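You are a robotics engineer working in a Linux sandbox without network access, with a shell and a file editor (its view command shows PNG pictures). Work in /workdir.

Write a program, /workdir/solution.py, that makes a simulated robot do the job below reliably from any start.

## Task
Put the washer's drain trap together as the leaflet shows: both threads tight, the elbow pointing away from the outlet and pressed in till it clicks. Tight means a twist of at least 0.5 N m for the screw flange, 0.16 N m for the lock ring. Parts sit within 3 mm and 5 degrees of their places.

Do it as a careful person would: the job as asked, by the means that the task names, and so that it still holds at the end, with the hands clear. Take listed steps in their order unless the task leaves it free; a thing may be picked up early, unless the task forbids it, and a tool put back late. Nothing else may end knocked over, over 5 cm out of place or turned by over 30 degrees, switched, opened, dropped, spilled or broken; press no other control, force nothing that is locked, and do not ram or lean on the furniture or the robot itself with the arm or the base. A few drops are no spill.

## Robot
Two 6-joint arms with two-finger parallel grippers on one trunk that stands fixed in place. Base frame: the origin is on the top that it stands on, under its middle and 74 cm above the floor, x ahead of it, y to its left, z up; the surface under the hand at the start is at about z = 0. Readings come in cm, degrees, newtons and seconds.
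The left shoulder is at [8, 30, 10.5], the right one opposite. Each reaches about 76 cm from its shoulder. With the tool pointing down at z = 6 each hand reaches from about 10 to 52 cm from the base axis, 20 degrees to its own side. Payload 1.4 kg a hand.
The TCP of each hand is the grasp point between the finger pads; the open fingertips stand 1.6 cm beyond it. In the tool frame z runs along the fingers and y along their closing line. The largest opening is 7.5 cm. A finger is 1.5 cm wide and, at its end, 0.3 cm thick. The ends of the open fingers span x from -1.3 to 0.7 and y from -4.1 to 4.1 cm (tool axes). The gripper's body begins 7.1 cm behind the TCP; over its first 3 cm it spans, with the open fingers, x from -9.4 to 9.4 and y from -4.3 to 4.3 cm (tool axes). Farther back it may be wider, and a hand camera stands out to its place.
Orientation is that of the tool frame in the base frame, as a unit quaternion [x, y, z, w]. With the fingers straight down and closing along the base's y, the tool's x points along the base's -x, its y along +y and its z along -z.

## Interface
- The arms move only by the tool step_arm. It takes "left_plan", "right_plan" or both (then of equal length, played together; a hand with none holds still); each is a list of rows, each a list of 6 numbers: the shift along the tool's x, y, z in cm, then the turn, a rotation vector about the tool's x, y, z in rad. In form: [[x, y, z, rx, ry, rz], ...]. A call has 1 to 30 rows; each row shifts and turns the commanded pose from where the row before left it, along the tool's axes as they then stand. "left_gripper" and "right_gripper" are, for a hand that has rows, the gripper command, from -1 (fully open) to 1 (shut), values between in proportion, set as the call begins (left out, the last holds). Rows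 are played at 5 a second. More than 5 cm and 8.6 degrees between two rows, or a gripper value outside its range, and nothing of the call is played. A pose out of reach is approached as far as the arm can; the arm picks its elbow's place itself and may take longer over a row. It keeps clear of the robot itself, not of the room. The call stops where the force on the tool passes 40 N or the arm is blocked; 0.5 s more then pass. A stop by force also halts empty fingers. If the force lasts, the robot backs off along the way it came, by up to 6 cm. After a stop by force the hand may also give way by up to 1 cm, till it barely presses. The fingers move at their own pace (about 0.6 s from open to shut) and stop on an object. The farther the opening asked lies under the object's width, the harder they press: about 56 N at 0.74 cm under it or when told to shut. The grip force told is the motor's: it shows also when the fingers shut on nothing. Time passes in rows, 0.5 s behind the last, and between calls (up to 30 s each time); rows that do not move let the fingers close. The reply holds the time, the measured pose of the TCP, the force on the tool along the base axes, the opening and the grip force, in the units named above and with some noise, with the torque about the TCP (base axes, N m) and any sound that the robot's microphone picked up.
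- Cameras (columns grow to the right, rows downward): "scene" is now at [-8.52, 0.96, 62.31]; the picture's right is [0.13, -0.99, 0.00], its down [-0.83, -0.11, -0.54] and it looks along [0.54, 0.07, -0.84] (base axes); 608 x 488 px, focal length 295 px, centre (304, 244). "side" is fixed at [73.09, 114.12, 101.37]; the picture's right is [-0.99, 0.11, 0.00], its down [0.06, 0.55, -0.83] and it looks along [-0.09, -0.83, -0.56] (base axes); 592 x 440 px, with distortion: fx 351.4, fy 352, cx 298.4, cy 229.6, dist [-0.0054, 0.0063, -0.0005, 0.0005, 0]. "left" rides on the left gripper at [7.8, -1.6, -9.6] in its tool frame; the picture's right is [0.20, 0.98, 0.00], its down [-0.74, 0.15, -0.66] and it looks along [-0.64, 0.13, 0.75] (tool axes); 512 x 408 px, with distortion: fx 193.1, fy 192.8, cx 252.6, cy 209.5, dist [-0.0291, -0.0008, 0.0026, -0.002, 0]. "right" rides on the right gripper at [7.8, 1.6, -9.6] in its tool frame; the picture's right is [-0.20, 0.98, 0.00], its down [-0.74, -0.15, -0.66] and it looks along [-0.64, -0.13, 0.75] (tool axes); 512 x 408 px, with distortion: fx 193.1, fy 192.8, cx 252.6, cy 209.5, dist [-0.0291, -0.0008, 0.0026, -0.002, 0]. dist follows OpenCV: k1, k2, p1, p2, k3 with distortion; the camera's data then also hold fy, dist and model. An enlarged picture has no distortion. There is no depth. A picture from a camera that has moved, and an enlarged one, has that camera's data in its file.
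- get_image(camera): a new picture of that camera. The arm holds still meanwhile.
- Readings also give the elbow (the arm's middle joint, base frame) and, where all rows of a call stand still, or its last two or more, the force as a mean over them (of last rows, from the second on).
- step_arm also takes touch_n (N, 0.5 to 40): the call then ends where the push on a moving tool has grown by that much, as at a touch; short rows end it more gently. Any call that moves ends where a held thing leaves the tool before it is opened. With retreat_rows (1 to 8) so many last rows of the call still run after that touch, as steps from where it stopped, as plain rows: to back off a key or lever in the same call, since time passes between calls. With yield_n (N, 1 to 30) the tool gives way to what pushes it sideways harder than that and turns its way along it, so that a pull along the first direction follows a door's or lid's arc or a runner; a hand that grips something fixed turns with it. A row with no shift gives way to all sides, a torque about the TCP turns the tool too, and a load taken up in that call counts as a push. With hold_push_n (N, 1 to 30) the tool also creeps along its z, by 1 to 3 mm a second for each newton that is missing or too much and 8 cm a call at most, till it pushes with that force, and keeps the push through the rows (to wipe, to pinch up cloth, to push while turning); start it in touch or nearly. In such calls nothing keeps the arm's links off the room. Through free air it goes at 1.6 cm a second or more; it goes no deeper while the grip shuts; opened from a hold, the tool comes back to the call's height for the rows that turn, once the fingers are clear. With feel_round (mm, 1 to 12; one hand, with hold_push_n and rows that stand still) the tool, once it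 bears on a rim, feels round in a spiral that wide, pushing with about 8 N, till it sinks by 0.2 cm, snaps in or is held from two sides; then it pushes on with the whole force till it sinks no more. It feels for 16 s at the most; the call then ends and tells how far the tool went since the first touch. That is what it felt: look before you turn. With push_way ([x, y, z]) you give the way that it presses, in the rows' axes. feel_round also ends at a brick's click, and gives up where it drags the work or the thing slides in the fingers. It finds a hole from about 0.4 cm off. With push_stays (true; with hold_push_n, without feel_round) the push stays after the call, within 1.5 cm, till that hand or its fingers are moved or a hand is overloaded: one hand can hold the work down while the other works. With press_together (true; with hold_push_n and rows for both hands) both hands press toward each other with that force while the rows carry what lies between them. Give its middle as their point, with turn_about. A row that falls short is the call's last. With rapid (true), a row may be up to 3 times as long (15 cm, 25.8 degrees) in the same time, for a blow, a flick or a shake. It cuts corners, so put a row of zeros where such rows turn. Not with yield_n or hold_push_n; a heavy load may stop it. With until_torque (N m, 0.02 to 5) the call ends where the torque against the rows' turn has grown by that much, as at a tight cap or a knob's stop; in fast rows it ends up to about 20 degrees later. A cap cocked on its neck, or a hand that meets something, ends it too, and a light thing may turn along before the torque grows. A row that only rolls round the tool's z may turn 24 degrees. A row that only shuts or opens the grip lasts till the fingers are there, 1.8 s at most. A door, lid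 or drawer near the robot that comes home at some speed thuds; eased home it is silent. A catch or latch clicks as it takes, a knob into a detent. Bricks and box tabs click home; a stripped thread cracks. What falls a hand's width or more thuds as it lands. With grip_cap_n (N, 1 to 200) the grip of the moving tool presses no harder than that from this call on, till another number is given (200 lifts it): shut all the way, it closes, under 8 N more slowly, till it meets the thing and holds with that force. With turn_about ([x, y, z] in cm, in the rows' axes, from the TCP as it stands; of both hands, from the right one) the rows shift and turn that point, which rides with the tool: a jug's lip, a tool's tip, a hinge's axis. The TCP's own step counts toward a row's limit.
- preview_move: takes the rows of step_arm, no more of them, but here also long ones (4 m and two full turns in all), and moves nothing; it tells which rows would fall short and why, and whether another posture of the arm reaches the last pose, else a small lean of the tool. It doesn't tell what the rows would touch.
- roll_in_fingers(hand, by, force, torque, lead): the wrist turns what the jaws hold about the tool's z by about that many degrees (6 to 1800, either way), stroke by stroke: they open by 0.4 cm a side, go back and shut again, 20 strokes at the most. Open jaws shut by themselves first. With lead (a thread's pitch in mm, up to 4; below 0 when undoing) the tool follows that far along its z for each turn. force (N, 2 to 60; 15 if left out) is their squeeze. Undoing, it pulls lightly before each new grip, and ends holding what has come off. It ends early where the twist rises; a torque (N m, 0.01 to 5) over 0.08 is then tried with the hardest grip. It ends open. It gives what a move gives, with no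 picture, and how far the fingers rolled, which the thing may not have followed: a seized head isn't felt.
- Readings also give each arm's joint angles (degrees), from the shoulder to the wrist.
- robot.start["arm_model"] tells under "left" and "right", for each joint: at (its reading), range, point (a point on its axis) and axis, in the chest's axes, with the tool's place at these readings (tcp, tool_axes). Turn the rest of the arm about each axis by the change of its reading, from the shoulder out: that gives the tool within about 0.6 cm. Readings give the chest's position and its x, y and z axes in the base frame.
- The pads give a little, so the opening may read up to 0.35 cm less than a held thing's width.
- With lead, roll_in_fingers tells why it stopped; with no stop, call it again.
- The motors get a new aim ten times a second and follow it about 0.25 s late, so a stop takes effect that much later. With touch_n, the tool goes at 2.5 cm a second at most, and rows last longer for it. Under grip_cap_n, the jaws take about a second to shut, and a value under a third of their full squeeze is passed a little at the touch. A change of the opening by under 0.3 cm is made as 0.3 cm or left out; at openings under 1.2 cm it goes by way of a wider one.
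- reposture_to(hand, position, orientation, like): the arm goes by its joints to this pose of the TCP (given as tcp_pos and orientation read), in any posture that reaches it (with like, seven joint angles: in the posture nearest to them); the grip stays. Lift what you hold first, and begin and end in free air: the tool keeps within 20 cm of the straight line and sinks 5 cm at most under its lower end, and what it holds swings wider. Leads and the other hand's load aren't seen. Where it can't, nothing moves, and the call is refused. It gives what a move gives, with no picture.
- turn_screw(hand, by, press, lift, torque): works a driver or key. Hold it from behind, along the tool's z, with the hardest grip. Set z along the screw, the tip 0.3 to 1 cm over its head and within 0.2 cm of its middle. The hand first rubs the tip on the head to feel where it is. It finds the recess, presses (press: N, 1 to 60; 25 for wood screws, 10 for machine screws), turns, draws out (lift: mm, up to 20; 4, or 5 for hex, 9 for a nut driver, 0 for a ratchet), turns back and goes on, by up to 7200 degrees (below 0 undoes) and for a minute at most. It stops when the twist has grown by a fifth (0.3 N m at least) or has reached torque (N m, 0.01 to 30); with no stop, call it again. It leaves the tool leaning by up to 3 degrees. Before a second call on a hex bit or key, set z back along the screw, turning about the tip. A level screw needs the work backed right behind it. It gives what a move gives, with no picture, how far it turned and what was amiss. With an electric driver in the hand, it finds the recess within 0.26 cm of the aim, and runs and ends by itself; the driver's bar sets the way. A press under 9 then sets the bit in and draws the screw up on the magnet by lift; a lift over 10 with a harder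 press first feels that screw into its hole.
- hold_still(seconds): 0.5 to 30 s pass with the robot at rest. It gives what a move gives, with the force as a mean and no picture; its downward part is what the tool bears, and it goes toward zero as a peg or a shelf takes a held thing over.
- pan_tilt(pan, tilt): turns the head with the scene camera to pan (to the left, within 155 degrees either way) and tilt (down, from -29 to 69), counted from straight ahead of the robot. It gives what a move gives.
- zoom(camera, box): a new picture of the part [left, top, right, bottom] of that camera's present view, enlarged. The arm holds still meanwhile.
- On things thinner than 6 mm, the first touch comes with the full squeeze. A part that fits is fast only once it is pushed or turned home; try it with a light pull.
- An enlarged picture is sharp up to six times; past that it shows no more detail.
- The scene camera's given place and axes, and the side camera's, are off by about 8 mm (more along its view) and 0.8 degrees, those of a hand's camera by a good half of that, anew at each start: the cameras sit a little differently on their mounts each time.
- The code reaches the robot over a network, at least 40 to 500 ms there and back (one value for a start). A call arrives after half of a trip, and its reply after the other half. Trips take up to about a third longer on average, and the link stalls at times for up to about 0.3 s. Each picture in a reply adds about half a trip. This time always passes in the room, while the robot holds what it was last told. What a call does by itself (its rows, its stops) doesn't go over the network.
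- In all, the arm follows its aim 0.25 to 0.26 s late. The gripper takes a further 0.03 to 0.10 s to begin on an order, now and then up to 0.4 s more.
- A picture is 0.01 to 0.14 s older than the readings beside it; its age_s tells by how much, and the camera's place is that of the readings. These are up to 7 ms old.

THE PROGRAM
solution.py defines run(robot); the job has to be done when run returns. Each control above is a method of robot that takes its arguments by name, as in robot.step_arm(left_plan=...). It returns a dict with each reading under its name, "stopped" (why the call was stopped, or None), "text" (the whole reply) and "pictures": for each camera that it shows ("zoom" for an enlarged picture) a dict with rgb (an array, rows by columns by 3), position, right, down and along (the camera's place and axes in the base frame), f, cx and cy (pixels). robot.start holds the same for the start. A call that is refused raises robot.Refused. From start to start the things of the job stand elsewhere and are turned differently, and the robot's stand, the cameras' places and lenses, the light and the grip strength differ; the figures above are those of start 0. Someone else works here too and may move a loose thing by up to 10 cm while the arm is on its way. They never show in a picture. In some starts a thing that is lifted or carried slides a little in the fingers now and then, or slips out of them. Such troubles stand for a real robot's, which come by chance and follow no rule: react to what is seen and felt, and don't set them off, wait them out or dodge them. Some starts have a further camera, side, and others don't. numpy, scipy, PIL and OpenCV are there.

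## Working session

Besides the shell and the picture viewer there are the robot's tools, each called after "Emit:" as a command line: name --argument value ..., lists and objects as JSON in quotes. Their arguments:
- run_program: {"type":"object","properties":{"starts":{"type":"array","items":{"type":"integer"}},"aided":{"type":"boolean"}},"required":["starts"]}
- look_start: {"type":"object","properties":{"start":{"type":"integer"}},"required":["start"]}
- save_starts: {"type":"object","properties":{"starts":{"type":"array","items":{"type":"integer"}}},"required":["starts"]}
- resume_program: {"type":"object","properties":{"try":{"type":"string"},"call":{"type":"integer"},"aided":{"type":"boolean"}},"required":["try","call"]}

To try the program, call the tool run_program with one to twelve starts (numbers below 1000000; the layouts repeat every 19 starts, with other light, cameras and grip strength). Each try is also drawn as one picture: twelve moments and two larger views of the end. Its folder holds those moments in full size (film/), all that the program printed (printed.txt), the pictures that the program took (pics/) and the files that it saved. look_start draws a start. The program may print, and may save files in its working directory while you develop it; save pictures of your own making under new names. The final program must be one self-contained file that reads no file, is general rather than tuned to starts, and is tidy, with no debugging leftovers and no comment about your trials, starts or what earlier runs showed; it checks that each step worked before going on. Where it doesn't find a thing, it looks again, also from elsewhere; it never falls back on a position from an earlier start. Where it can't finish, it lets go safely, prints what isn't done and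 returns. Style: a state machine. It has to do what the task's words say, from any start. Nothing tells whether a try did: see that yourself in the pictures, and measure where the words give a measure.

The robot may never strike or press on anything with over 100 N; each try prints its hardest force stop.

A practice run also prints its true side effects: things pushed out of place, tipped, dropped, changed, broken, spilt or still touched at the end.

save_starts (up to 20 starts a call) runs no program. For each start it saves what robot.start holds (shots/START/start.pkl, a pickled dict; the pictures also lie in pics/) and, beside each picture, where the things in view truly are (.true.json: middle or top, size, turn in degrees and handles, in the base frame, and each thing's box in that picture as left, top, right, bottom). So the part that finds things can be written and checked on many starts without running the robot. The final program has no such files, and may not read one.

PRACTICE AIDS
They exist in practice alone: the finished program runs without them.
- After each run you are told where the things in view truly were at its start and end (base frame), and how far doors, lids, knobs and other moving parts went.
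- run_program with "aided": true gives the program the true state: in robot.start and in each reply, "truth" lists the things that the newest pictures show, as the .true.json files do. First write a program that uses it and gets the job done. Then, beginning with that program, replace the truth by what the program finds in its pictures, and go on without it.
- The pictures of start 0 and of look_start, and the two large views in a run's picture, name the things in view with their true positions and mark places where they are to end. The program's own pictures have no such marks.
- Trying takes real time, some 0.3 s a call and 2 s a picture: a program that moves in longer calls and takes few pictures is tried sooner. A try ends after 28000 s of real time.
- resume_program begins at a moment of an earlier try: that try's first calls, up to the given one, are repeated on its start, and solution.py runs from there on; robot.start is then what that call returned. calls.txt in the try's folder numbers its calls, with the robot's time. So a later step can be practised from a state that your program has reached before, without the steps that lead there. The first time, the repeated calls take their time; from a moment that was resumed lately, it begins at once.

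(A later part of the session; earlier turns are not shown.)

```bash
cd /workdir && cat lib/h_job.py
```

```text
from g_hands import *


# --------------------------------------------------------------------------------------------------------------- job

PATIENCE = 12       # setbacks borne with one part
LEAD = .2           # of both threads


def proud(part, T, height):
    """How far the higher side of a part stands above a height, or its axis off the trap's."""
    return max(T[2, 3] - height + norm(part.skin[:, :2]).min() * tilt_of(T), norm(T[:2, 3]) - .1, 4 * tilt_of(T))


class Job(Hands):
    """The state machine. Each state is a method that returns the next one, or None at the end."""

    def __init__(self, robot):
        super().__init__(robot)
        self.grasp, self.yaw, self.ready, self.faults = None, 0., False, []
        self.last = np.zeros(3)     # where the part in work was last known to be
        self.begin_part()

    def begin_part(self):
        self.setbacks = self.fumbles = self.catches = self.strokes = 0
        self.turned, self.axis = 0., np.zeros(3)
        self.placed = False         # it rests on the trap
        self.fast = False           # its thread is tight, or it has clicked

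    @property
    def part(self):
        return PARTS[len(self.built)]

    @property
    def missing(self):
        return [part for part in PARTS if part not in self.poses]

    def step(self, state):
        try:
            return state()
        except (Trouble, self.robot.Refused, np.linalg.LinAlgError) as trouble:
            return self.after(trouble, self.recover if self.ready else self.get_bearings)

    def after(self, setback, state):
        """The state to go on with after a setback."""
        print('Setback: %s.' % setback)
        self.setbacks += 1 if self.ready else 4
        return state if self.setbacks <= PATIENCE else self.give_up

    # -- getting to know the place

    def start(self):
        for arm in self.arms:
            arm.glide(pose(turn(1, -15 * DEG) @ arm.tool[:3, :3], arm.tool[:3, 3] + [-3, 0, 7]), 2.)
        for arm in self.arms:
            self.find_mount(arm)
        return self.get_bearings

    def get_bearings(self):
        self.sightings = []
        for arm in self.arms:
            arm.stand, arm.errors = np.eye(4), np.zeros(len(ERRORS))
        for arm in self.arms:
            if not self.station_known:
                self.park(self.other(arm))
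                self.find_station(arm)
        if not self.station_known:
            raise Trouble('the pot was not found')
        for arm in self.arms:
            self.park(self.other(arm))
            self.learn(arm)
        self.ready, self.setbacks = True, 0
        return self.take_stock

    def take_stock(self):
        self.survey(self.missing)
        return self.pick

    def find_again(self):
        """Looks for the part round where it last was, then everywhere."""
        arm, part, place = self.arm, self.part, self.last * [1, 1, 0]
        self.poses.pop(part, None)
        self.rise(arm)
        self.keep_above = TALLEST
        self.placed = norm(place) < 7 and self.search_trap(arm, part)
        if not self.placed and self.aim(arm, place, 30, 70 * DEG, radius=8, of=[STATION] + PARTS):
            self.search(part, [self.snap(arm, place, 20)])
        if self.missing:
            self.survey(self.missing)
        self.keep_above = 0.
        if part not in self.poses:
            self.placed = self.search_trap(arm, part)
        if part not in self.poses:
            self.setbacks += 4
            raise Missing('the %s was not found' % part.name)
        return self.check if self.placed else self.pick

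    # -- bringing a part to its place

    def pick(self):
        part = self.part
        if part not in self.poses:
            return self.find_again
        self.last = apply(self.poses[part], part.centre)
        self.grasp = self.approach(part, self.grasps(part, self.poses[part]))
        self.seize(self.grasp, part, self.placed)
        self.placed, self.fumbles = False, 0
        self.lift(self.arm)
        self.feel(self.arm)
        return self.carry

    def tool_for(self, height):
        """The tool's pose for the part at a height on the trap's axis; after each catch it aims a little elsewhere."""
        aside = turn(2, 2.4 * self.catches)[:, 0] * min(.05 * self.catches, .13)
        return pose(p=aside + height * Z) @ spin(self.yaw) @ inv(self.arm.hold)

    def carry(self):
        arm, part = self.arm, self.part
        self.yaw = self.yaw_for(arm, part, arm.hold, arm.width)
        if self.yaw is None:
            return self.after('the %s sits badly in the fingers' % part.name, self.set_down)
        self.travel(arm, arm.joints_for(self.tool_for(part.entry + 2)))
        self.feel(arm)
        self.watch(arm, part.entry)
        self.gauge()
        arm.bias = np.zeros(6)
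        return self.align

    def gauge(self):
        """Measures the part in the hand against the trap."""
        arm, part = self.arm, self.part
        T = self.measure(part, [arm.tool @ arm.hold], spread(.2, 2 * DEG))
        if T is None or arm.width < .3:
            raise Missing('the %s is not seen in the fingers' % part.name)
        arm.hold = inv(arm.tool) @ T
        return T

    def align(self):
        """Has the part hover right over its place."""
        arm, part = self.arm, self.part
        height, within = part.entry + .45, .25 if part is CUP else .08
        for attempt in range(6):
            goal = self.tool_for(height) @ arm.hold
            for _ in range(3):
                arm.dip(self.tool_for(height))
                if norm((arm.tool @ arm.hold - goal)[:2, 3]) < within + .02:
                    break
            T = self.gauge()
            if norm((T - goal)[:2, 3]) < within + .02 * (1 + attempt) and tilt_of(T) < (1.5 + .3 * attempt) * DEG:
                return self.insert
        raise Trouble('the %s could not be lined up' % part.name)

    def insert(self):
        """Lowers the part by stages and sees that it follows."""
        arm, part = self.arm, self.part
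        z, more = (arm.tool @ arm.hold)[2, 3], 0.
        for stage in range(6):
            height = max(z - 3.5 if stage else part.entry - .8, part.release - .15)
            goal = self.tool_for(height - more) if stage else shift(z=height - z) @ arm.tool
            arm.glide(goal, .3, arm.hold[:3, 3], touching=True)
            T = self.gauge()
            stuck = stage and z - T[2, 3] < .15
            if tilt_of(T) < 5 * DEG and T[2, 3] < part.release + (.5 if stuck and not part.twist else .25):
                return self.let_go
            if tilt_of(T) > 5 * DEG or stuck:
                break
            z, more = T[2, 3], np.clip(T[2, 3] - height, 0, .4)
        self.lift(arm, 0.)
        self.catches += 1
        return self.after('the %s caught on its way in' % part.name, self.align if self.catches % 5 else self.set_down)

    def let_go(self):
        self.placed, self.turned = True, 0.
        self.release(self.arm, self.arm.tool @ self.arm.hold)
        return self.withdraw

    def withdraw(self):
        self.last = apply(self.poses[self.part], self.part.centre)
        self.back_off(self.arm, 5.)
        return self.check

    def check(self):
        """Sees how the part sits on the trap, and what is left to do with it."""
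        part = self.part
        home = shift(z=part.seat) @ pose(levelled(self.poses[part]))
        if not self.faces(self.other(self.arm), part.entry * Z):
            self.watch(self.arm, part.entry)
        T = self.measure(part, [self.poses[part], home], spread(.2, np.array([2, 2, 4]) * DEG), 1., 2)
        if T is None:
            self.placed = False
            raise Missing('the %s is not seen on the trap' % part.name)
        self.poses[part] = T
        if part is ELBOW and not self.fast and proud(part, T, part.release) < .45:
            return self.point
        if part is ELBOW and self.fast and abs(off_course(T)) > 5 * DEG:
            self.faults.append('the elbow does not point away from the outlet')
        if part.twist and not self.fast and (self.turned > np.pi or proud(part, T, part.release) < .3):
            return self.reach_round
        if part is GASKET and .2 + .03 * self.strokes < proud(part, T, part.seat) < 1.2 and self.strokes < 4:
            return self.nudge_gasket
        if proud(part, T, part.seat) < (.33 if part is GASKET else .45):
            return self.next_part
        if self.fast:
            self.faults.append('the %s is fast but seems not to be home' % part.name)
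            return self.next_part
        self.strokes = 0
        return self.after('the %s is not in its place' % part.name, self.pick)

    def next_part(self):
        part = self.part
        if part is not ELBOW:
            self.poses[part] = shift(z=part.seat)
        self.built.append(part)
        self.begin_part()
        return self.finish if part is PARTS[-1] else self.pick

    def nudge_gasket(self):
        """Pushes a gasket that hangs on the pot's lip from its low side, with the shut fingertips."""
        T, options = self.poses[GASKET], []
        low = unit((T[:3, 2] * 10 + T[:3, 3]) * [1, 1, 0])
        for arm, grip in product(self.arms, GASKET.grips):
            tools = shift(z=GASKET.seat - .5) @ grip.tools
            off = np.abs(wrap(heading_of(apply(tools, grip.centre)) - heading_of(low)))
            tools = pose(p=1.5 * low) @ tools
            costs = grip.costs + cramp(arm, tools) + cramp(arm, shift(z=3.) @ tools) + off / (8 * DEG)
            options += [(costs[k], arm, tools[k], grip) for k in np.argsort(costs)[:20] if costs[k] < np.inf]
        for _, arm, tool, grip in sorted(options, key=lambda option: option[0]):
            if self.clearance(arm, arm.joints_for(tool[None]), 0., [GASKET], with_other=False) > .2:
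                break
        else:
            raise Trouble('no way to push the gasket')
        self.arm, self.strokes = arm, self.strokes + 1
        self.park(self.other(arm))
        arm.shut(10)
        self.travel(arm, arm.joints_for(shift(z=3.) @ tool))
        tool = self.drift(arm, GASKET) @ tool
        arm.glide(shift(z=.4) @ tool, .5)
        arm.settle(tool, grip.centre, .2, .2)
        arm.glide(pose(p=-1.15 * low) @ tool, .3, touching=True)
        arm.glide(tool, .5)
        arm.glide(shift(z=3.) @ tool, opening=WIDEST)
        return self.check

    # -- threads

    @property
    def level(self):
        return max(self.part.release - LEAD * self.turned / (2 * np.pi), self.part.seat)

    def reach_round(self):
        """Puts the open fingers round the threaded part."""
        arm, part, grip = self.arm, self.part, self.part.grips[0]
        self.poses[part] = shift(z=self.level)
        self.park(self.other(arm))
        pitch, headings = self.sweep(arm, part, self.level)
        self.grasp = Grasp(arm, grip, grip.tool(np.median(headings), pitch))
        arm.open(WIDEST)
        self.approach(part, [self.grasp])
        self.axis = apply(self.drift(arm, part), self.level * Z) - self.level * Z
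        arm.glide(pose(p=self.axis) @ self.grasp.over(self.poses[part], .2), .7)
        return self.screw

    def screw(self):
        """Turns the part by one stroke."""
        arm, part, grip = self.arm, self.part, self.part.grips[0]
        if self.turned > 2 * np.pi * (2 + (part.release - part.seat) / LEAD):
            self.turned = 0.
            raise Trouble('the thread of the %s does not take' % part.name)
        pitch, headings = self.sweep(arm, part, self.level)
        centre = pose(p=self.axis + self.level * Z)
        now = headings.mean() + wrap(heading_of(arm.tool[:3, 1]) - np.pi / 2 - headings.mean())
        arm.trace(shift(z=.1) @ centre @ grip.tool(np.linspace(now, headings[0], 14)[1:], pitch))
        arm.settle(centre @ grip.tool(headings[0], pitch), grip.centre, .2, .25, 4)
        arm.shut(part.force)
        if not grip.fits(arm.width):
            raise Trouble('the fingers did not take the %s' % part.name)
        first = arm.tool
        stopped = self.swivel(headings[1:] - headings[0], self.axis, until_torque=part.twist)
        self.turned -= wrap(twist_to(first, arm.tool, self.axis)[5] + np.pi / 2) - np.pi / 2
        if stopped:
            return self.tighten
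        arm.relax()
        arm.open(WIDEST)
        return self.screw

    def swivel(self, angles, axis, **options):
        """Turns the hand about an upright axis."""
        poses = pose(p=axis) @ spin(angles) @ pose(p=-axis) @ self.arm.tool
        return self.arm.trace(poses, touching=True, **options)

    def tighten(self):
        """Leans into the turn and feels whether the thread holds its twist."""
        arm, part = self.arm, self.part
        for _ in range(10):
            arm.lean(spin(-1 * DEG))
            self.fast = arm.reply[arm.side + '_torque'][2] > part.twist + .15
            if self.fast:
                break
        arm.relax()
        arm.open(WIDEST)
        self.poses[part] = shift(z=self.level)
        return self.withdraw if self.fast else self.screw

    # -- the elbow

    def point(self):
        """Turns the elbow in the bush as far toward its heading as one grasp allows."""
        self.strokes += 1
        if self.strokes > 10:
            return self.give_up
        self.grasp, angles = self.stroke(self.poses[ELBOW])
        self.approach(ELBOW, [self.grasp])
        self.seize(self.grasp, ELBOW, True)
        arm = self.arm
        self.swivel(angles[1:], (arm.tool @ arm.hold)[:3, 3])
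        if abs(off_course(arm.tool @ arm.hold)) < 12 * DEG and self.grasp.can_press(arm.q):
            return self.press
        return self.leave_elbow

    def leave_elbow(self):
        heading = heading_of((self.arm.tool @ self.arm.hold)[:3, 0])
        self.release(self.arm, shift(z=ELBOW.seat + .2 * (not self.fast)) @ spin(heading), SPARE)
        return self.withdraw

    def press(self):
        """Sets the elbow's heading by sight, then presses harder and harder until it clicks."""
        arm = self.arm
        self.watch(arm, ELBOW.seat + 4, 45 * DEG)
        for _ in range(6):
            T = self.gauge()
            if abs(off_course(T)) < 1 * DEG:
                break
            self.swivel(off_course(T) * np.array([.5, 1]), T[:3, 3])
        on_axis, arm.clicked, force = apply(arm.hold, 4 * Z), False, 0.
        while not arm.clicked and force < PRESS:
            force += 4
            if arm.bear(on_axis, force):
                force = 0.
                break
        for share in (.6, .3, 0.):
            arm.bear(on_axis, share * force)
        self.fast = arm.clicked
        return self.leave_elbow

    # -- trouble and the end

    def recover(self):
        """Sees what the hand holds, gets it free and takes the work up again."""
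        arm = self.arm
        arm.relax()
        if arm.load:
            self.last = apply(arm.tool @ arm.hold, arm.load.centre)
            if self.placed:
                self.release(arm, arm.tool @ arm.hold)
            elif arm.width < .3:
                arm.load = None
            else:
                self.fumbles += 1
                with suppress(Trouble):
                    self.lift(arm, 1.)
                    self.feel(arm, widely=True)
                return self.carry if self.fumbles < 3 else self.set_down
        if arm.opening < arm.width + .3:
            arm.open(arm.width + 1)
        with suppress(Trouble):
            self.back_off(arm)
        return self.check if self.placed else self.find_again

    def set_down(self):
        """Puts the part on a free spot, to take it anew."""
        arm = self.arm
        T = self.berth(arm)
        self.park(self.other(arm))
        self.travel(arm, arm.joints_for(shift(z=3.) @ T @ inv(arm.hold)))
        arm.glide(T @ inv(arm.hold), .4, touching=True)
        self.last = apply(T, arm.load.centre)
        self.release(arm, T)
        self.back_off(arm)
        return self.find_again

    def give_up(self):
        self.faults.append('not built in: ' + ', '.join(part.name for part in PARTS[len(self.built):]))
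        with suppress(Trouble, self.robot.Refused):
            if self.arm.load and not self.placed:
                self.set_down()
        with suppress(Trouble, self.robot.Refused):
            if self.arm.opening < self.arm.width + .3:
                self.arm.relax()
                self.arm.open(self.arm.width + 1)
                self.arm.load = None
                self.back_off(self.arm)
        return self.finish

    def finish(self):
        for arm in (self.other(self.arm), self.arm):
            with suppress(Trouble, self.robot.Refused):
                self.park(arm)
        print('Not done: %s.' % '; '.join(self.faults) if self.faults else 'The drain trap is put together.')
        return None


def run(robot):
    job = Job(robot)
    state = job.start
    while state:
        state = job.step(state)
```

```bash
cd /workdir && ls -la runs/037_start31/ && df -h /workdir | tail -1 && grep -n -m1 "SVD did not" runs/037_start31/out.txt
```

```text
total 291352
drwxr-xr-x  5 agent agent      4096 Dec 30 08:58 .
drwxr-xr-x 71 agent agent      4096 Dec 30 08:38 ..
drwxr-xr-x  2 agent agent     24576 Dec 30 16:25 .link
-rw-r--r--  1 agent agent   2936279 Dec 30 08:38 ck_0000_cup_start.pkl
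-rw-r--r--  1 agent agent   1268832 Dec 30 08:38 ck_0010_cup_get_bearings.pkl
-rw-r--r--  1 agent agent   1277161 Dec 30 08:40 ck_0043_cup_take_stock.pkl
-rw-r--r--  1 agent agent   1278881 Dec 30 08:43 ck_0087_cup_pick.pkl
-rw-r--r--  1 agent agent   1382836 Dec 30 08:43 ck_0101_cup_carry.pkl
-rw-r--r--  1 agent agent   1382142 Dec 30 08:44 ck_0107_cup_align.pkl
-rw-r--r--  1 agent agent   1382138 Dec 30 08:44 ck_0113_cup_insert.pkl
-rw-r--r--  1 agent agent   1382133 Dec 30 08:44 ck_0122_cup_let_go.pkl
-rw-r--r--  1 agent agent   1380933 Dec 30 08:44 ck_0124_cup_withdraw.pkl
-rw-r--r--  1 agent agent   1380757 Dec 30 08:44 ck_0125_cup_check.pkl
-rw-r--r--  1 agent agent   1382297 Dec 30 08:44 ck_0127_cup_next_part.pkl
-rw-r--r--  1 agent agent   1382299 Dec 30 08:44 ck_0127_gasket_pick.pkl
-rw-r--r--  1 agent agent   1384063 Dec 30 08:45 ck_0148_gasket_carry.pkl
-rw-r--r--  1 agent agent   1383530 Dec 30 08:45 ck_0155_gasket_align.pkl
-rw-r--r--  1 agent agent   1383533 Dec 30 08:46 ck_0166_gasket_insert.pkl
-rw-r--r--  1 agent agent   1383533 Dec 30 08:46 ck_0169_gasket_let_go.pkl
-rw-r--r--  1 agent agent   1381900 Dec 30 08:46 ck_0171_gasket_withdraw.pkl
-rw-r--r--  1 agent agent   1381723 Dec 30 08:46 ck_0172_gasket_check.pkl
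-rw-r--r--  1 agent agent   1383700 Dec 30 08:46 ck_0174_gasket_nudge_gasket.pkl
-rw-r--r--  1 agent agent   1381746 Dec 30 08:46 ck_0184_gasket_check.pkl
-rw-r--r--  1 agent agent   1382875 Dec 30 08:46 ck_0187_flange_pick.pkl
-rw-r--r--  1 agent agent   1382873 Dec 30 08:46 ck_0187_gasket_next_part.pkl
-rw-r--r--  1 agent agent   1383134 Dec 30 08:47 ck_0203_flange_carry.pkl
-rw-r--r--  1 agent agent   1382711 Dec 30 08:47 ck_0210_flange_align.pkl
-rw-r--r--  1 agent agent   1382704 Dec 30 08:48 ck_0232_flange_insert.pkl
-rw-r--r--  1 agent agent   1382706 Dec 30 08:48 ck_0235_flange_let_go.pkl
-rw-r--r--  1 agent agent   1381509 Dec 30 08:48 ck_0237_flange_withdraw.pkl
-rw-r--r--  1 agent agent   1381333 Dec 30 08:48 ck_0238_flange_check.pkl
-rw-r--r--  1 agent agent   1382875 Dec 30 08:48 ck_0240_flange_reach_round.pkl
-rw-r--r--  1 agent agent   1381336 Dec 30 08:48 ck_0245_flange_screw.pkl
-rw-r--r--  1 agent agent   1381527 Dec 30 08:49 ck_0251_flange_screw.pkl
-rw-r--r--  1 agent agent   1381527 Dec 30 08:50 ck_0258_flange_screw.pkl
-rw-r--r--  1 agent agent   1381530 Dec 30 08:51 ck_0267_flange_screw.pkl
-rw-r--r--  1 agent agent   1381529 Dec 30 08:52 ck_0274_flange_screw.pkl
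-rw-r--r--  1 agent agent   1381686 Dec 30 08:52 ck_0277_flange_tighten.pkl
-rw-r--r--  1 agent agent   1381521 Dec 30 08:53 ck_0285_flange_withdraw.pkl
-rw-r--r--  1 agent agent   1381360 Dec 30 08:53 ck_0286_flange_check.pkl
-rw-r--r--  1 agent agent   1382901 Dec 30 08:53 ck_0289_flange_next_part.pkl
-rw-r--r--  1 agent agent   1382892 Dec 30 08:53 ck_0289_pipe_pick.pkl
-rw-r--r--  1 agent agent   1383139 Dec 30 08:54 ck_0314_pipe_carry.pkl
-rw-r--r--  1 agent agent   1382717 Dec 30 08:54 ck_0320_pipe_align.pkl
-rw-r--r--  1 agent agent   1382709 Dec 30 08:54 ck_0331_pipe_insert.pkl
-rw-r--r--  1 agent agent   1382711 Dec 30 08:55 ck_0340_pipe_let_go.pkl
-rw-r--r--  1 agent agent   1381517 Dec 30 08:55 ck_0342_pipe_withdraw.pkl
-rw-r--r--  1 agent agent   1381341 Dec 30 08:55 ck_0343_pipe_check.pkl
-rw-r--r--  1 agent agent   1382882 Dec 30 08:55 ck_0345_basket_pick.pkl
-rw-r--r--  1 agent agent   1382881 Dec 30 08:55 ck_0345_pipe_next_part.pkl
-rw-r--r--  1 agent agent   1382731 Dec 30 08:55 ck_0359_basket_carry.pkl
-rw-r--r--  1 agent agent   1382725 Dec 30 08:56 ck_0366_basket_align.pkl
-rw-r--r--  1 agent agent   1382725 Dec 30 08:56 ck_0375_basket_insert.pkl
-rw-r--r--  1 agent agent   1381190 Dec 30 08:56 ck_0382_basket_align.pkl
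-rw-r--r--  1 agent agent   1382726 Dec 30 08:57 ck_0398_basket_insert.pkl
-rw-r--r--  1 agent agent   1382727 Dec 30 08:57 ck_0404_basket_let_go.pkl
-rw-r--r--  1 agent agent   1381532 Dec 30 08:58 ck_0406_basket_withdraw.pkl
-rw-r--r--  1 agent agent   1381354 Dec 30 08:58 ck_0407_basket_check.pkl
-rw-r--r--  1 agent agent   1382894 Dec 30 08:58 ck_0409_basket_next_part.pkl
-rw-r--r--  1 agent agent   1382895 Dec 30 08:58 ck_0409_lockring_pick.pkl
-rw-r--r--  1 agent agent   1381820 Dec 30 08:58 ck_0432_lockring_recover.pkl
-rw-r--r--  1 agent agent   1381562 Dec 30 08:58 ck_0435_lockring_find_again.pkl
-rw-r--r--  1 agent agent   1382784 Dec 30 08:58 ck_0442_lockring_pick.pkl
-rw-r--r--  1 agent agent         0 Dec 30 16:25 ck_0444_lockring_give_up.pkl
-rw-r--r--  1 agent agent   1383446 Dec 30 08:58 ck_0444_lockring_recover.pkl
drwxr-xr-x  2 agent agent     12288 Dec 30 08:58 dbg
-rw-r--r--  1 agent agent 100157959 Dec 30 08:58 log.pkl
-rw-r--r--  1 agent agent 100712599 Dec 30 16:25 out.txt
drwxr-xr-x  2 agent agent     12288 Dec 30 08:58 pics
-rw-r--r--  1 agent agent  11706768 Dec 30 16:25 printed.txt
-rw-r--r--  1 agent agent       140 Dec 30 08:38 solution.py
/dev/vda        252G   12G   71G  14% /
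551:PRINT Setback: SVD did not converge.
```

```bash
cd /workdir && cat lib/e_arm.py
```

```text
from d_things import *


# -------------------------------------------------------------------------------------------------------------- arms

WIDEST = 7.5
FRICTION = np.array([.3, .83, .7, .8, .55, .55]) * DEG   # how far each joint trails its command
SAG = np.array([0, 0, .3, 0, 0, 0]) * DEG
STIFFNESS = np.array([80., 80, 80, 10, 10, 10])          # N m for each rad that a command leads its joint
SUBSETS = np.arange(1, 64)[:, None] >> np.arange(6) & 1  # every choice of joints
PLAY = np.array([.16, .03, .06, .14, .11, .14]) * DEG    # how far each link trails its motor for the gear's play,
FLEX = np.array([.11, .09, .08, .05, .15, .25])          # and what share of the motor's pull it trails besides
# Deviations of an arm's errors: joint zeros, trailing, the base's place and lean, the tool's place and turn.
ERRORS = np.r_[np.array([1, 1, 1, 2, 2, 2.5]) * DEG, [.25] * 6, [.5] * 3, [.45 * DEG] * 3, [.15] * 3, [.3 * DEG] * 3]


class Trouble(Exception):
    """A step did not work out."""


class Chain:
    """An arm's kinematics. Joints: heading, upper arm from upright, elbow, wrist pitch, wrist side, roll."""

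    def __init__(self, start, side):
        model, used = start['arm_model'][side], [0, 1, 3, 4, 5, 6]
        chest = pose(np.array(start['chest axes']).T, start['chest position'])
        points = apply(chest, np.array(model['point'])[used])
        axes = unit(np.array(model['axis'])[used] @ chest[:3, :3].T)
        tool = chest @ pose(Rotation.from_matrix(np.array(model['tool_axes']).T).as_matrix(), model['tcp'])
        wrist = points[5] + axes[5] * ((points[4] - points[5]) @ axes[5])
        self.wrist, self.base = apply(inv(tool), wrist), np.r_[points[0, :2], points[1, 2]]
        self.shoulder = norm(points[1, :2] - points[0, :2])
        self.lengths = norm(np.diff([points[1], points[2], points[3], wrist], axis=0))
        q = self.joints(tool)
        sense = np.sign((self.frames(q)[2] * axes).sum(1))
        travel = (np.array(model['range']) - np.array(model['at'])[:, None])[used] * DEG
        self.limits = np.sort(q[:, None] + sense[:, None] * travel, 1)
        self.limits[:2] = np.clip(self.limits[:2], [[-130 * DEG], [-55 * DEG]], 130 * DEG)  # keeps it over the table

    def frames(self, q):
        """The tool's pose; the shoulder, elbow and both wrist points; the joints' axes."""
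        H, lean = turn(2, q[..., 0]), np.cumsum(q[..., 1:4], -1)[..., None]
        out = H[..., None, :, 0]
        links = self.lengths[:, None] * (np.sin(lean) * out + np.cos(lean) * Z)
        points = self.base + np.cumsum(np.concatenate([self.shoulder * out, links], -2), -2)
        forearm = H @ turn(1, lean[..., 2, 0])
        R = forearm @ turn(0, q[..., 4]) @ turn(2, q[..., 5])
        axes = np.stack([H[..., 2], H[..., 1], H[..., 1], H[..., 1], forearm[..., 0], R[..., 2]], -2)
        return pose(R, points[..., 3, :] - R @ self.wrist), points, axes

    def tool(self, q):
        return self.frames(q)[0]

    def joints(self, T):
        """The joint angles for tool poses; NaN where out of reach."""
        wrist = apply(T, self.wrist) - self.base
        heading = heading_of(wrist)
        M = turn(2, -heading) @ T[..., :3, :3]
        pitch = (np.arctan2(M[..., 0, 2], M[..., 2, 2]) + 1) % (2 * np.pi) - 1
        upper, fore, last = self.lengths
        r, z = norm(wrist[..., :2]) - self.shoulder - last * np.sin(pitch), wrist[..., 2] - last * np.cos(pitch)
        cos = (r * r + z * z - upper ** 2 - fore ** 2) / (2 * upper * fore)
        elbow = np.arccos(np.where(np.abs(cos) < 1, cos, np.nan))
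        lean = np.arctan2(r, z) - np.arctan2(fore * np.sin(elbow), upper + fore * cos)
        return np.stack([heading, lean, elbow, pitch - lean - elbow, np.arcsin(np.clip(-M[..., 1, 2], -1, 1)),
                         np.arctan2(M[..., 1, 0], M[..., 1, 1])], -1)

    def margin(self, q):
        """The least angle left to a joint's end, or to where the wrist would pass over the arm's own base."""
        ahead = (np.sin(np.cumsum(q[..., 1:4], -1)) @ self.lengths + self.shoulder - 4) / 20
        return np.nan_to_num(np.minimum(np.minimum(q - self.limits[:, 0], self.limits[:, 1] - q).min(-1), ahead), nan=-9)


def hand_balls(width, camera):
    """Balls (x, y, z, radius) that cover a hand, in the tool's frame."""
    balls = []
    for z, thick in ((1.42, .3), (.7, .42), (-.1, .58), (-1., .78), (-2., 1.15), (-3.2, 1.65), (-4.7, 2.2)):
        edge = -.55 - .89 * (1.57 - z) + thick / 2
        for x in np.linspace(.7 - thick / 2, edge, 2 + int((.7 - edge) / (thick + .9))):
            balls += [(x, side * (width + thick) / 2, z, thick / 2) for side in (1, -1)]
    for x in np.linspace(-.4, -8.4, 4):
        balls += [(x, side * (width / 2 + 1.1), -6.5, 1.4) for side in (1, -1)]
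        balls += [(x, y, -7.7, 1.4) for y in (-3.2, 0, 3.2)]
    balls += [(-4.4, 0, z, 3.4) for z in (-10.5, -13.5, -16.5)] + [(-8.3, 0, -9.5, 2.)]
    balls += [(8.5, camera[1], -10.4, 2.), (5.2, .8 * camera[1], -11.3, 1.1), (2., .5 * camera[1], -12., 1.1)]
    return np.array(balls)


class Arm:
    """One arm. Its poses are true ones in the station's frame, as far as its errors are known."""

    def __init__(self, robot, side):
        self.robot, self.side, self.chain = robot, side, Chain(robot.start, side)
        self.lens = robot.start['pictures'][side]
        self.command = self.read(robot.start)
        self.reply, self.q, self.play = robot.start, self.chain.joints(self.command), np.zeros(6)
        self.given_mount = self.mount = inv(self.command) @ camera_pose(self.lens)
        self.stand, self.errors = np.eye(4), np.zeros(len(ERRORS))
        self.opening, self.cast = WIDEST, np.zeros(2)
        self.load, self.hold = None, None       # the part in the hand and its pose in the tool's frame
        self.bias = np.zeros(6)                 # what the joints have fallen short by when coming down on a pose
        self.unsure = False                     # the robot has changed its command by itself
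        self.clicked = False

    def read(self, reply):
        return pose(Rotation.from_quat(reply[self.side + '_orientation']).as_matrix(), reply[self.side + '_tcp_pos'])

    @property
    def width(self):
        return self.reply[self.side + '_gripper_width']

    @property
    def tool(self):
        return self.tool_at(self.q, self.trail)

    @property
    def base(self):
        return apply(self.stand, self.chain.base)

    def true_frames(self):
        """What goes before and after the nominal chain."""
        base = pose(p=self.chain.base)
        return self.stand @ base @ from_twist(self.errors[12:18]) @ inv(base), from_twist(self.errors[18:])

    @property
    def trail(self):
        return PLAY * self.play + FLEX * self.pull

    def lag(self, trail):
        return self.errors[:6] - (1 + self.errors[6:12]) * trail

    def tool_at(self, q, trail=0.):
        before, after = self.true_frames()
        return before @ self.chain.tool(q + self.lag(trail)) @ after

    def joints_for(self, T, trail=0.):
        before, after = self.true_frames()
        return self.chain.joints(inv(before) @ T @ inv(after)) - self.lag(trail)

    def balls(self, q, width=None):
        """Centres and radii of balls round the hand and the links; the upper arm's are the last five."""
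        hand = hand_balls(self.width if width is None else width, self.mount[:3, 3])
        points = self.chain.frames(q + self.lag(0.))[1]
        links = [points[..., k, None, :] + t[:, None] * (points[..., k + 1, None, :] - points[..., k, None, :])
                 for k, t in ((2, np.array([.4, .8])), (1, np.linspace(.2, 1, 5)), (0, np.linspace(0, 1, 5)))]
        links = apply(self.true_frames()[0], np.concatenate(links, -2))
        return (np.concatenate([apply(self.tool_at(q), hand[:, :3]), links], -2),
                np.r_[hand[:, 3], 3.8, 3.8, np.full(10, 4.6)])

    def note(self, reading):
        q = self.chain.joints(reading)
        self.play, self.q = np.clip(self.play + (q - self.q) / PLAY, -1, 1), q

    def send(self, commands, opening=None, **options):
        """Plays commanded poses as rows. Returns why the robot stopped early, or None."""
        if opening is not None:
            self.opening = opening
            options[self.side + '_gripper'] = float(np.clip(1 - 2 * opening / WIDEST, -1, 1))
        pieces = []
        for a, b in zip([self.command, *commands], commands):
            step = twist_to(a, b, a[:3, 3])
            pieces.append(between(a, b, int(max(norm(step[:3]) / 4.5, norm(step[3:]) / .145)) + 1, np.zeros(3)))
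        commands = np.concatenate(pieces)
        for first in range(0, len(commands), 30):
            poses = np.concatenate([[self.command], commands[first:first + 30]])
            rows = twist_to(np.eye(4), inv(poses[:-1]) @ poses[1:], np.zeros(3))
            self.reply = self.robot.step_arm(**{self.side + '_plan': rows.round(5).tolist()}, **options)
            self.note(self.read(self.reply))
            self.command, text = poses[-1], self.reply['text']
            self.clicked |= bool(re.search(r'heard:.*(snap|click)', text))
            if self.reply['stopped'] or 'commanded pose is now' in text:
                self.command, self.unsure = self.read(self.reply), True
                return self.reply['stopped']
            self.unsure |= 'out of reach' in text
        return None

    def resync(self):
        """Has the robot aim at the pose it stands in, so that its command is known again."""
        self.command, self.unsure = self.read(self.reply), False
        position, orientation, like = [self.reply[self.side + name] for name in ('_tcp_pos', '_orientation', '_joint angles')]
        with suppress(self.robot.Refused):
            self.reply = self.robot.reposture_to(hand=self.side, position=position, orientation=orientation, like=like)
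            self.note(self.read(self.reply))

    @property
    def friction(self):
        """How far the joints trail their command; the shoulder's share grows with the hand's distance."""
        reach = norm(apply(self.chain.tool(self.q), -10 * Z)[:2] - self.chain.base[:2]) - self.chain.shoulder
        return FRICTION * [1, max(reach / 30, .3), 1, 1, 1, 1]

    @property
    def pull(self):
        """How far the joints' commands lead them."""
        return np.nan_to_num(self.chain.joints(self.command) - self.q + SAG)

    def aims(self, q):
        return self.chain.tool(np.clip(q - SAG, *(self.chain.limits + [.3 * DEG, -.3 * DEG]).T))

    def follow(self, path, touching=False, **options):
        """Moves through joint angles, leading each joint by what its friction takes."""
        friction, leads = self.friction, [self.pull]
        for step in np.diff([self.q, *path], axis=0):
            leads.append(np.clip(leads[-1] + 8 * step, -friction, friction))
        stopped = self.send(self.aims(path + leads[1:]), **options)
        self.unsure |= not touching and (np.abs(self.q - path[-1]) > friction + 2 * DEG).any()
        return stopped

    def swing(self, goal, pace=3.):
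        """Moves straight in joint space, by `pace` a row at most."""
        fine = self.chain.tool(np.linspace(self.q, goal, 21))
        steps = twist_to(np.eye(4), inv(fine[:-1]) @ fine[1:], np.zeros(3))
        count = int(20 * max(norm(steps[:, :3]).max() / pace, norm(steps[:, 3:]).max() / (pace * 2.3 * DEG))) + 1
        return self.follow(np.linspace(self.q, goal, count + 1)[1:])

    def trace(self, poses, **options):
        """Moves the tool through poses."""
        most = PLAY + FLEX * self.friction
        trail = np.clip(self.trail + self.joints_for(poses[-1], self.trail) - self.q, -most, most)
        path = self.joints_for(poses, trail)
        if self.chain.margin(path).min() < -1 * DEG:
            raise Trouble('the %s arm cannot reach' % self.side)
        return self.follow(path, **options)

    def glide(self, goal, pace=1., pivot=np.zeros(3), **options):
        """Moves the tool straight to a pose, by `pace` a row at most."""
        twist = twist_to(self.tool, goal, self.tool[:3, 3])
        count = int(max(norm(twist[:3]) / pace, norm(twist[3:]) / (min(pace, 2) * 3.5 * DEG))) + 1
        return self.trace(between(self.tool, goal, count, pivot), **options)

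    def settle(self, goal, point=np.zeros(3), within=.08, height=.12, tries=8):
        """Brings a point of the tool that near its goal. Each step moves few joints, best those already pulling."""
        weights = 1 / np.array([.05, .05, .75 * height, DEG, DEG, 2 * DEG])
        stuck = np.zeros(6)
        for _ in range(tries):
            about, pull, friction = apply(self.tool, point), self.pull, self.friction
            miss = twist_to(self.tool, goal, about)
            if norm(miss[:2]) < within and abs(miss[2]) < height and norm(miss[3:5]) < 1.5 * DEG:
                break
            rates = twist_to(self.tool, self.tool_at(self.q + 1e-3 * np.eye(6), self.trail), about) / 1e-3
            J = rates * weights * SUBSETS[..., None]
            steps = np.linalg.solve(J @ J.transpose(0, 2, 1) + np.eye(6) / DEG ** 2, J @ (miss * weights)[:, None])[..., 0]
            costs = norm((steps @ rates - miss) * weights) ** 2 + norm(steps / DEG) ** 2
            step = steps[(costs + (SUBSETS * np.where(steps * pull > 0, .5, 1.5)).sum(1)).argmin()]
            way = np.sign(step)
            more = np.maximum(.8 * np.abs(step), .25 * friction * stuck)
            lead, before = way * (np.clip(pull * way, .55 * friction, friction + 1.5 * DEG) + more), self.q
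            self.send(self.aims(self.q + np.where(way != 0, lead, .5 * pull))[None])
            stuck = (way != 0) & (np.abs(self.q - before) < .03 * DEG)

    def dip(self, goal):
        """Comes down on a pose with each joint from the same side every time, and learns what that misses by."""
        q = self.joints_for(goal)
        side = self.joints_for(shift(z=1.2) @ goal) - q
        if self.chain.margin(np.array([q, q + side])).min() < 0:
            raise Trouble('the %s arm cannot reach' % self.side)
        side = np.where(side < -.15 * DEG, -1, 1) * np.maximum(np.abs(side), .8 * DEG)
        aim = self.joints_for(goal, -np.sign(side) * (PLAY + FLEX * self.friction)) + self.bias
        stopped = self.follow(aim + np.array([1, 1, .66, .33, 0])[:, None] * side)
        self.bias = np.clip(self.bias + .7 * (self.joints_for(goal, self.trail) - self.q), -2 * DEG, 2 * DEG)
        return stopped

    def leads(self, q, point, force):
        """How far the commands have to lead the joints for a point of the tool to press straight down."""
        tool, points, axes = self.chain.frames(q)
        levers = apply(tool, point)[..., None, :] - points[..., [0, 0, 1, 2, 3, 3], :]
        return -np.cross(axes, levers)[..., 2] / 100 * force / STIFFNESS

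    def bear(self, point, force):
        """Presses straight down with a point of the tool, and leaves the hand where it is."""
        lead = self.leads(self.q, point, force)
        return self.send(np.array([self.aims(self.q + lead + np.clip(lead, -self.friction, self.friction))] * 3))

    def lean(self, motion):
        """Moves the command alone, by a motion in the station's frame, and so changes how the tool presses."""
        frame = self.read(self.reply) @ inv(self.tool)
        return self.send(np.array([frame @ motion @ inv(frame) @ self.command] * 3))

    @property
    def at_ease(self):
        """The command that takes the motors' pull off the joints, so that the hand stays put."""
        return self.aims(self.q + np.clip(self.pull, -.4 * self.friction, .4 * self.friction))

    def relax(self):
        self.send(self.at_ease[None])

    def open(self, opening):
        self.send(self.command[None], min(opening, WIDEST))

    def shut(self, force):
        self.send(np.array([self.at_ease] * 4), 0., grip_cap_n=force)
```

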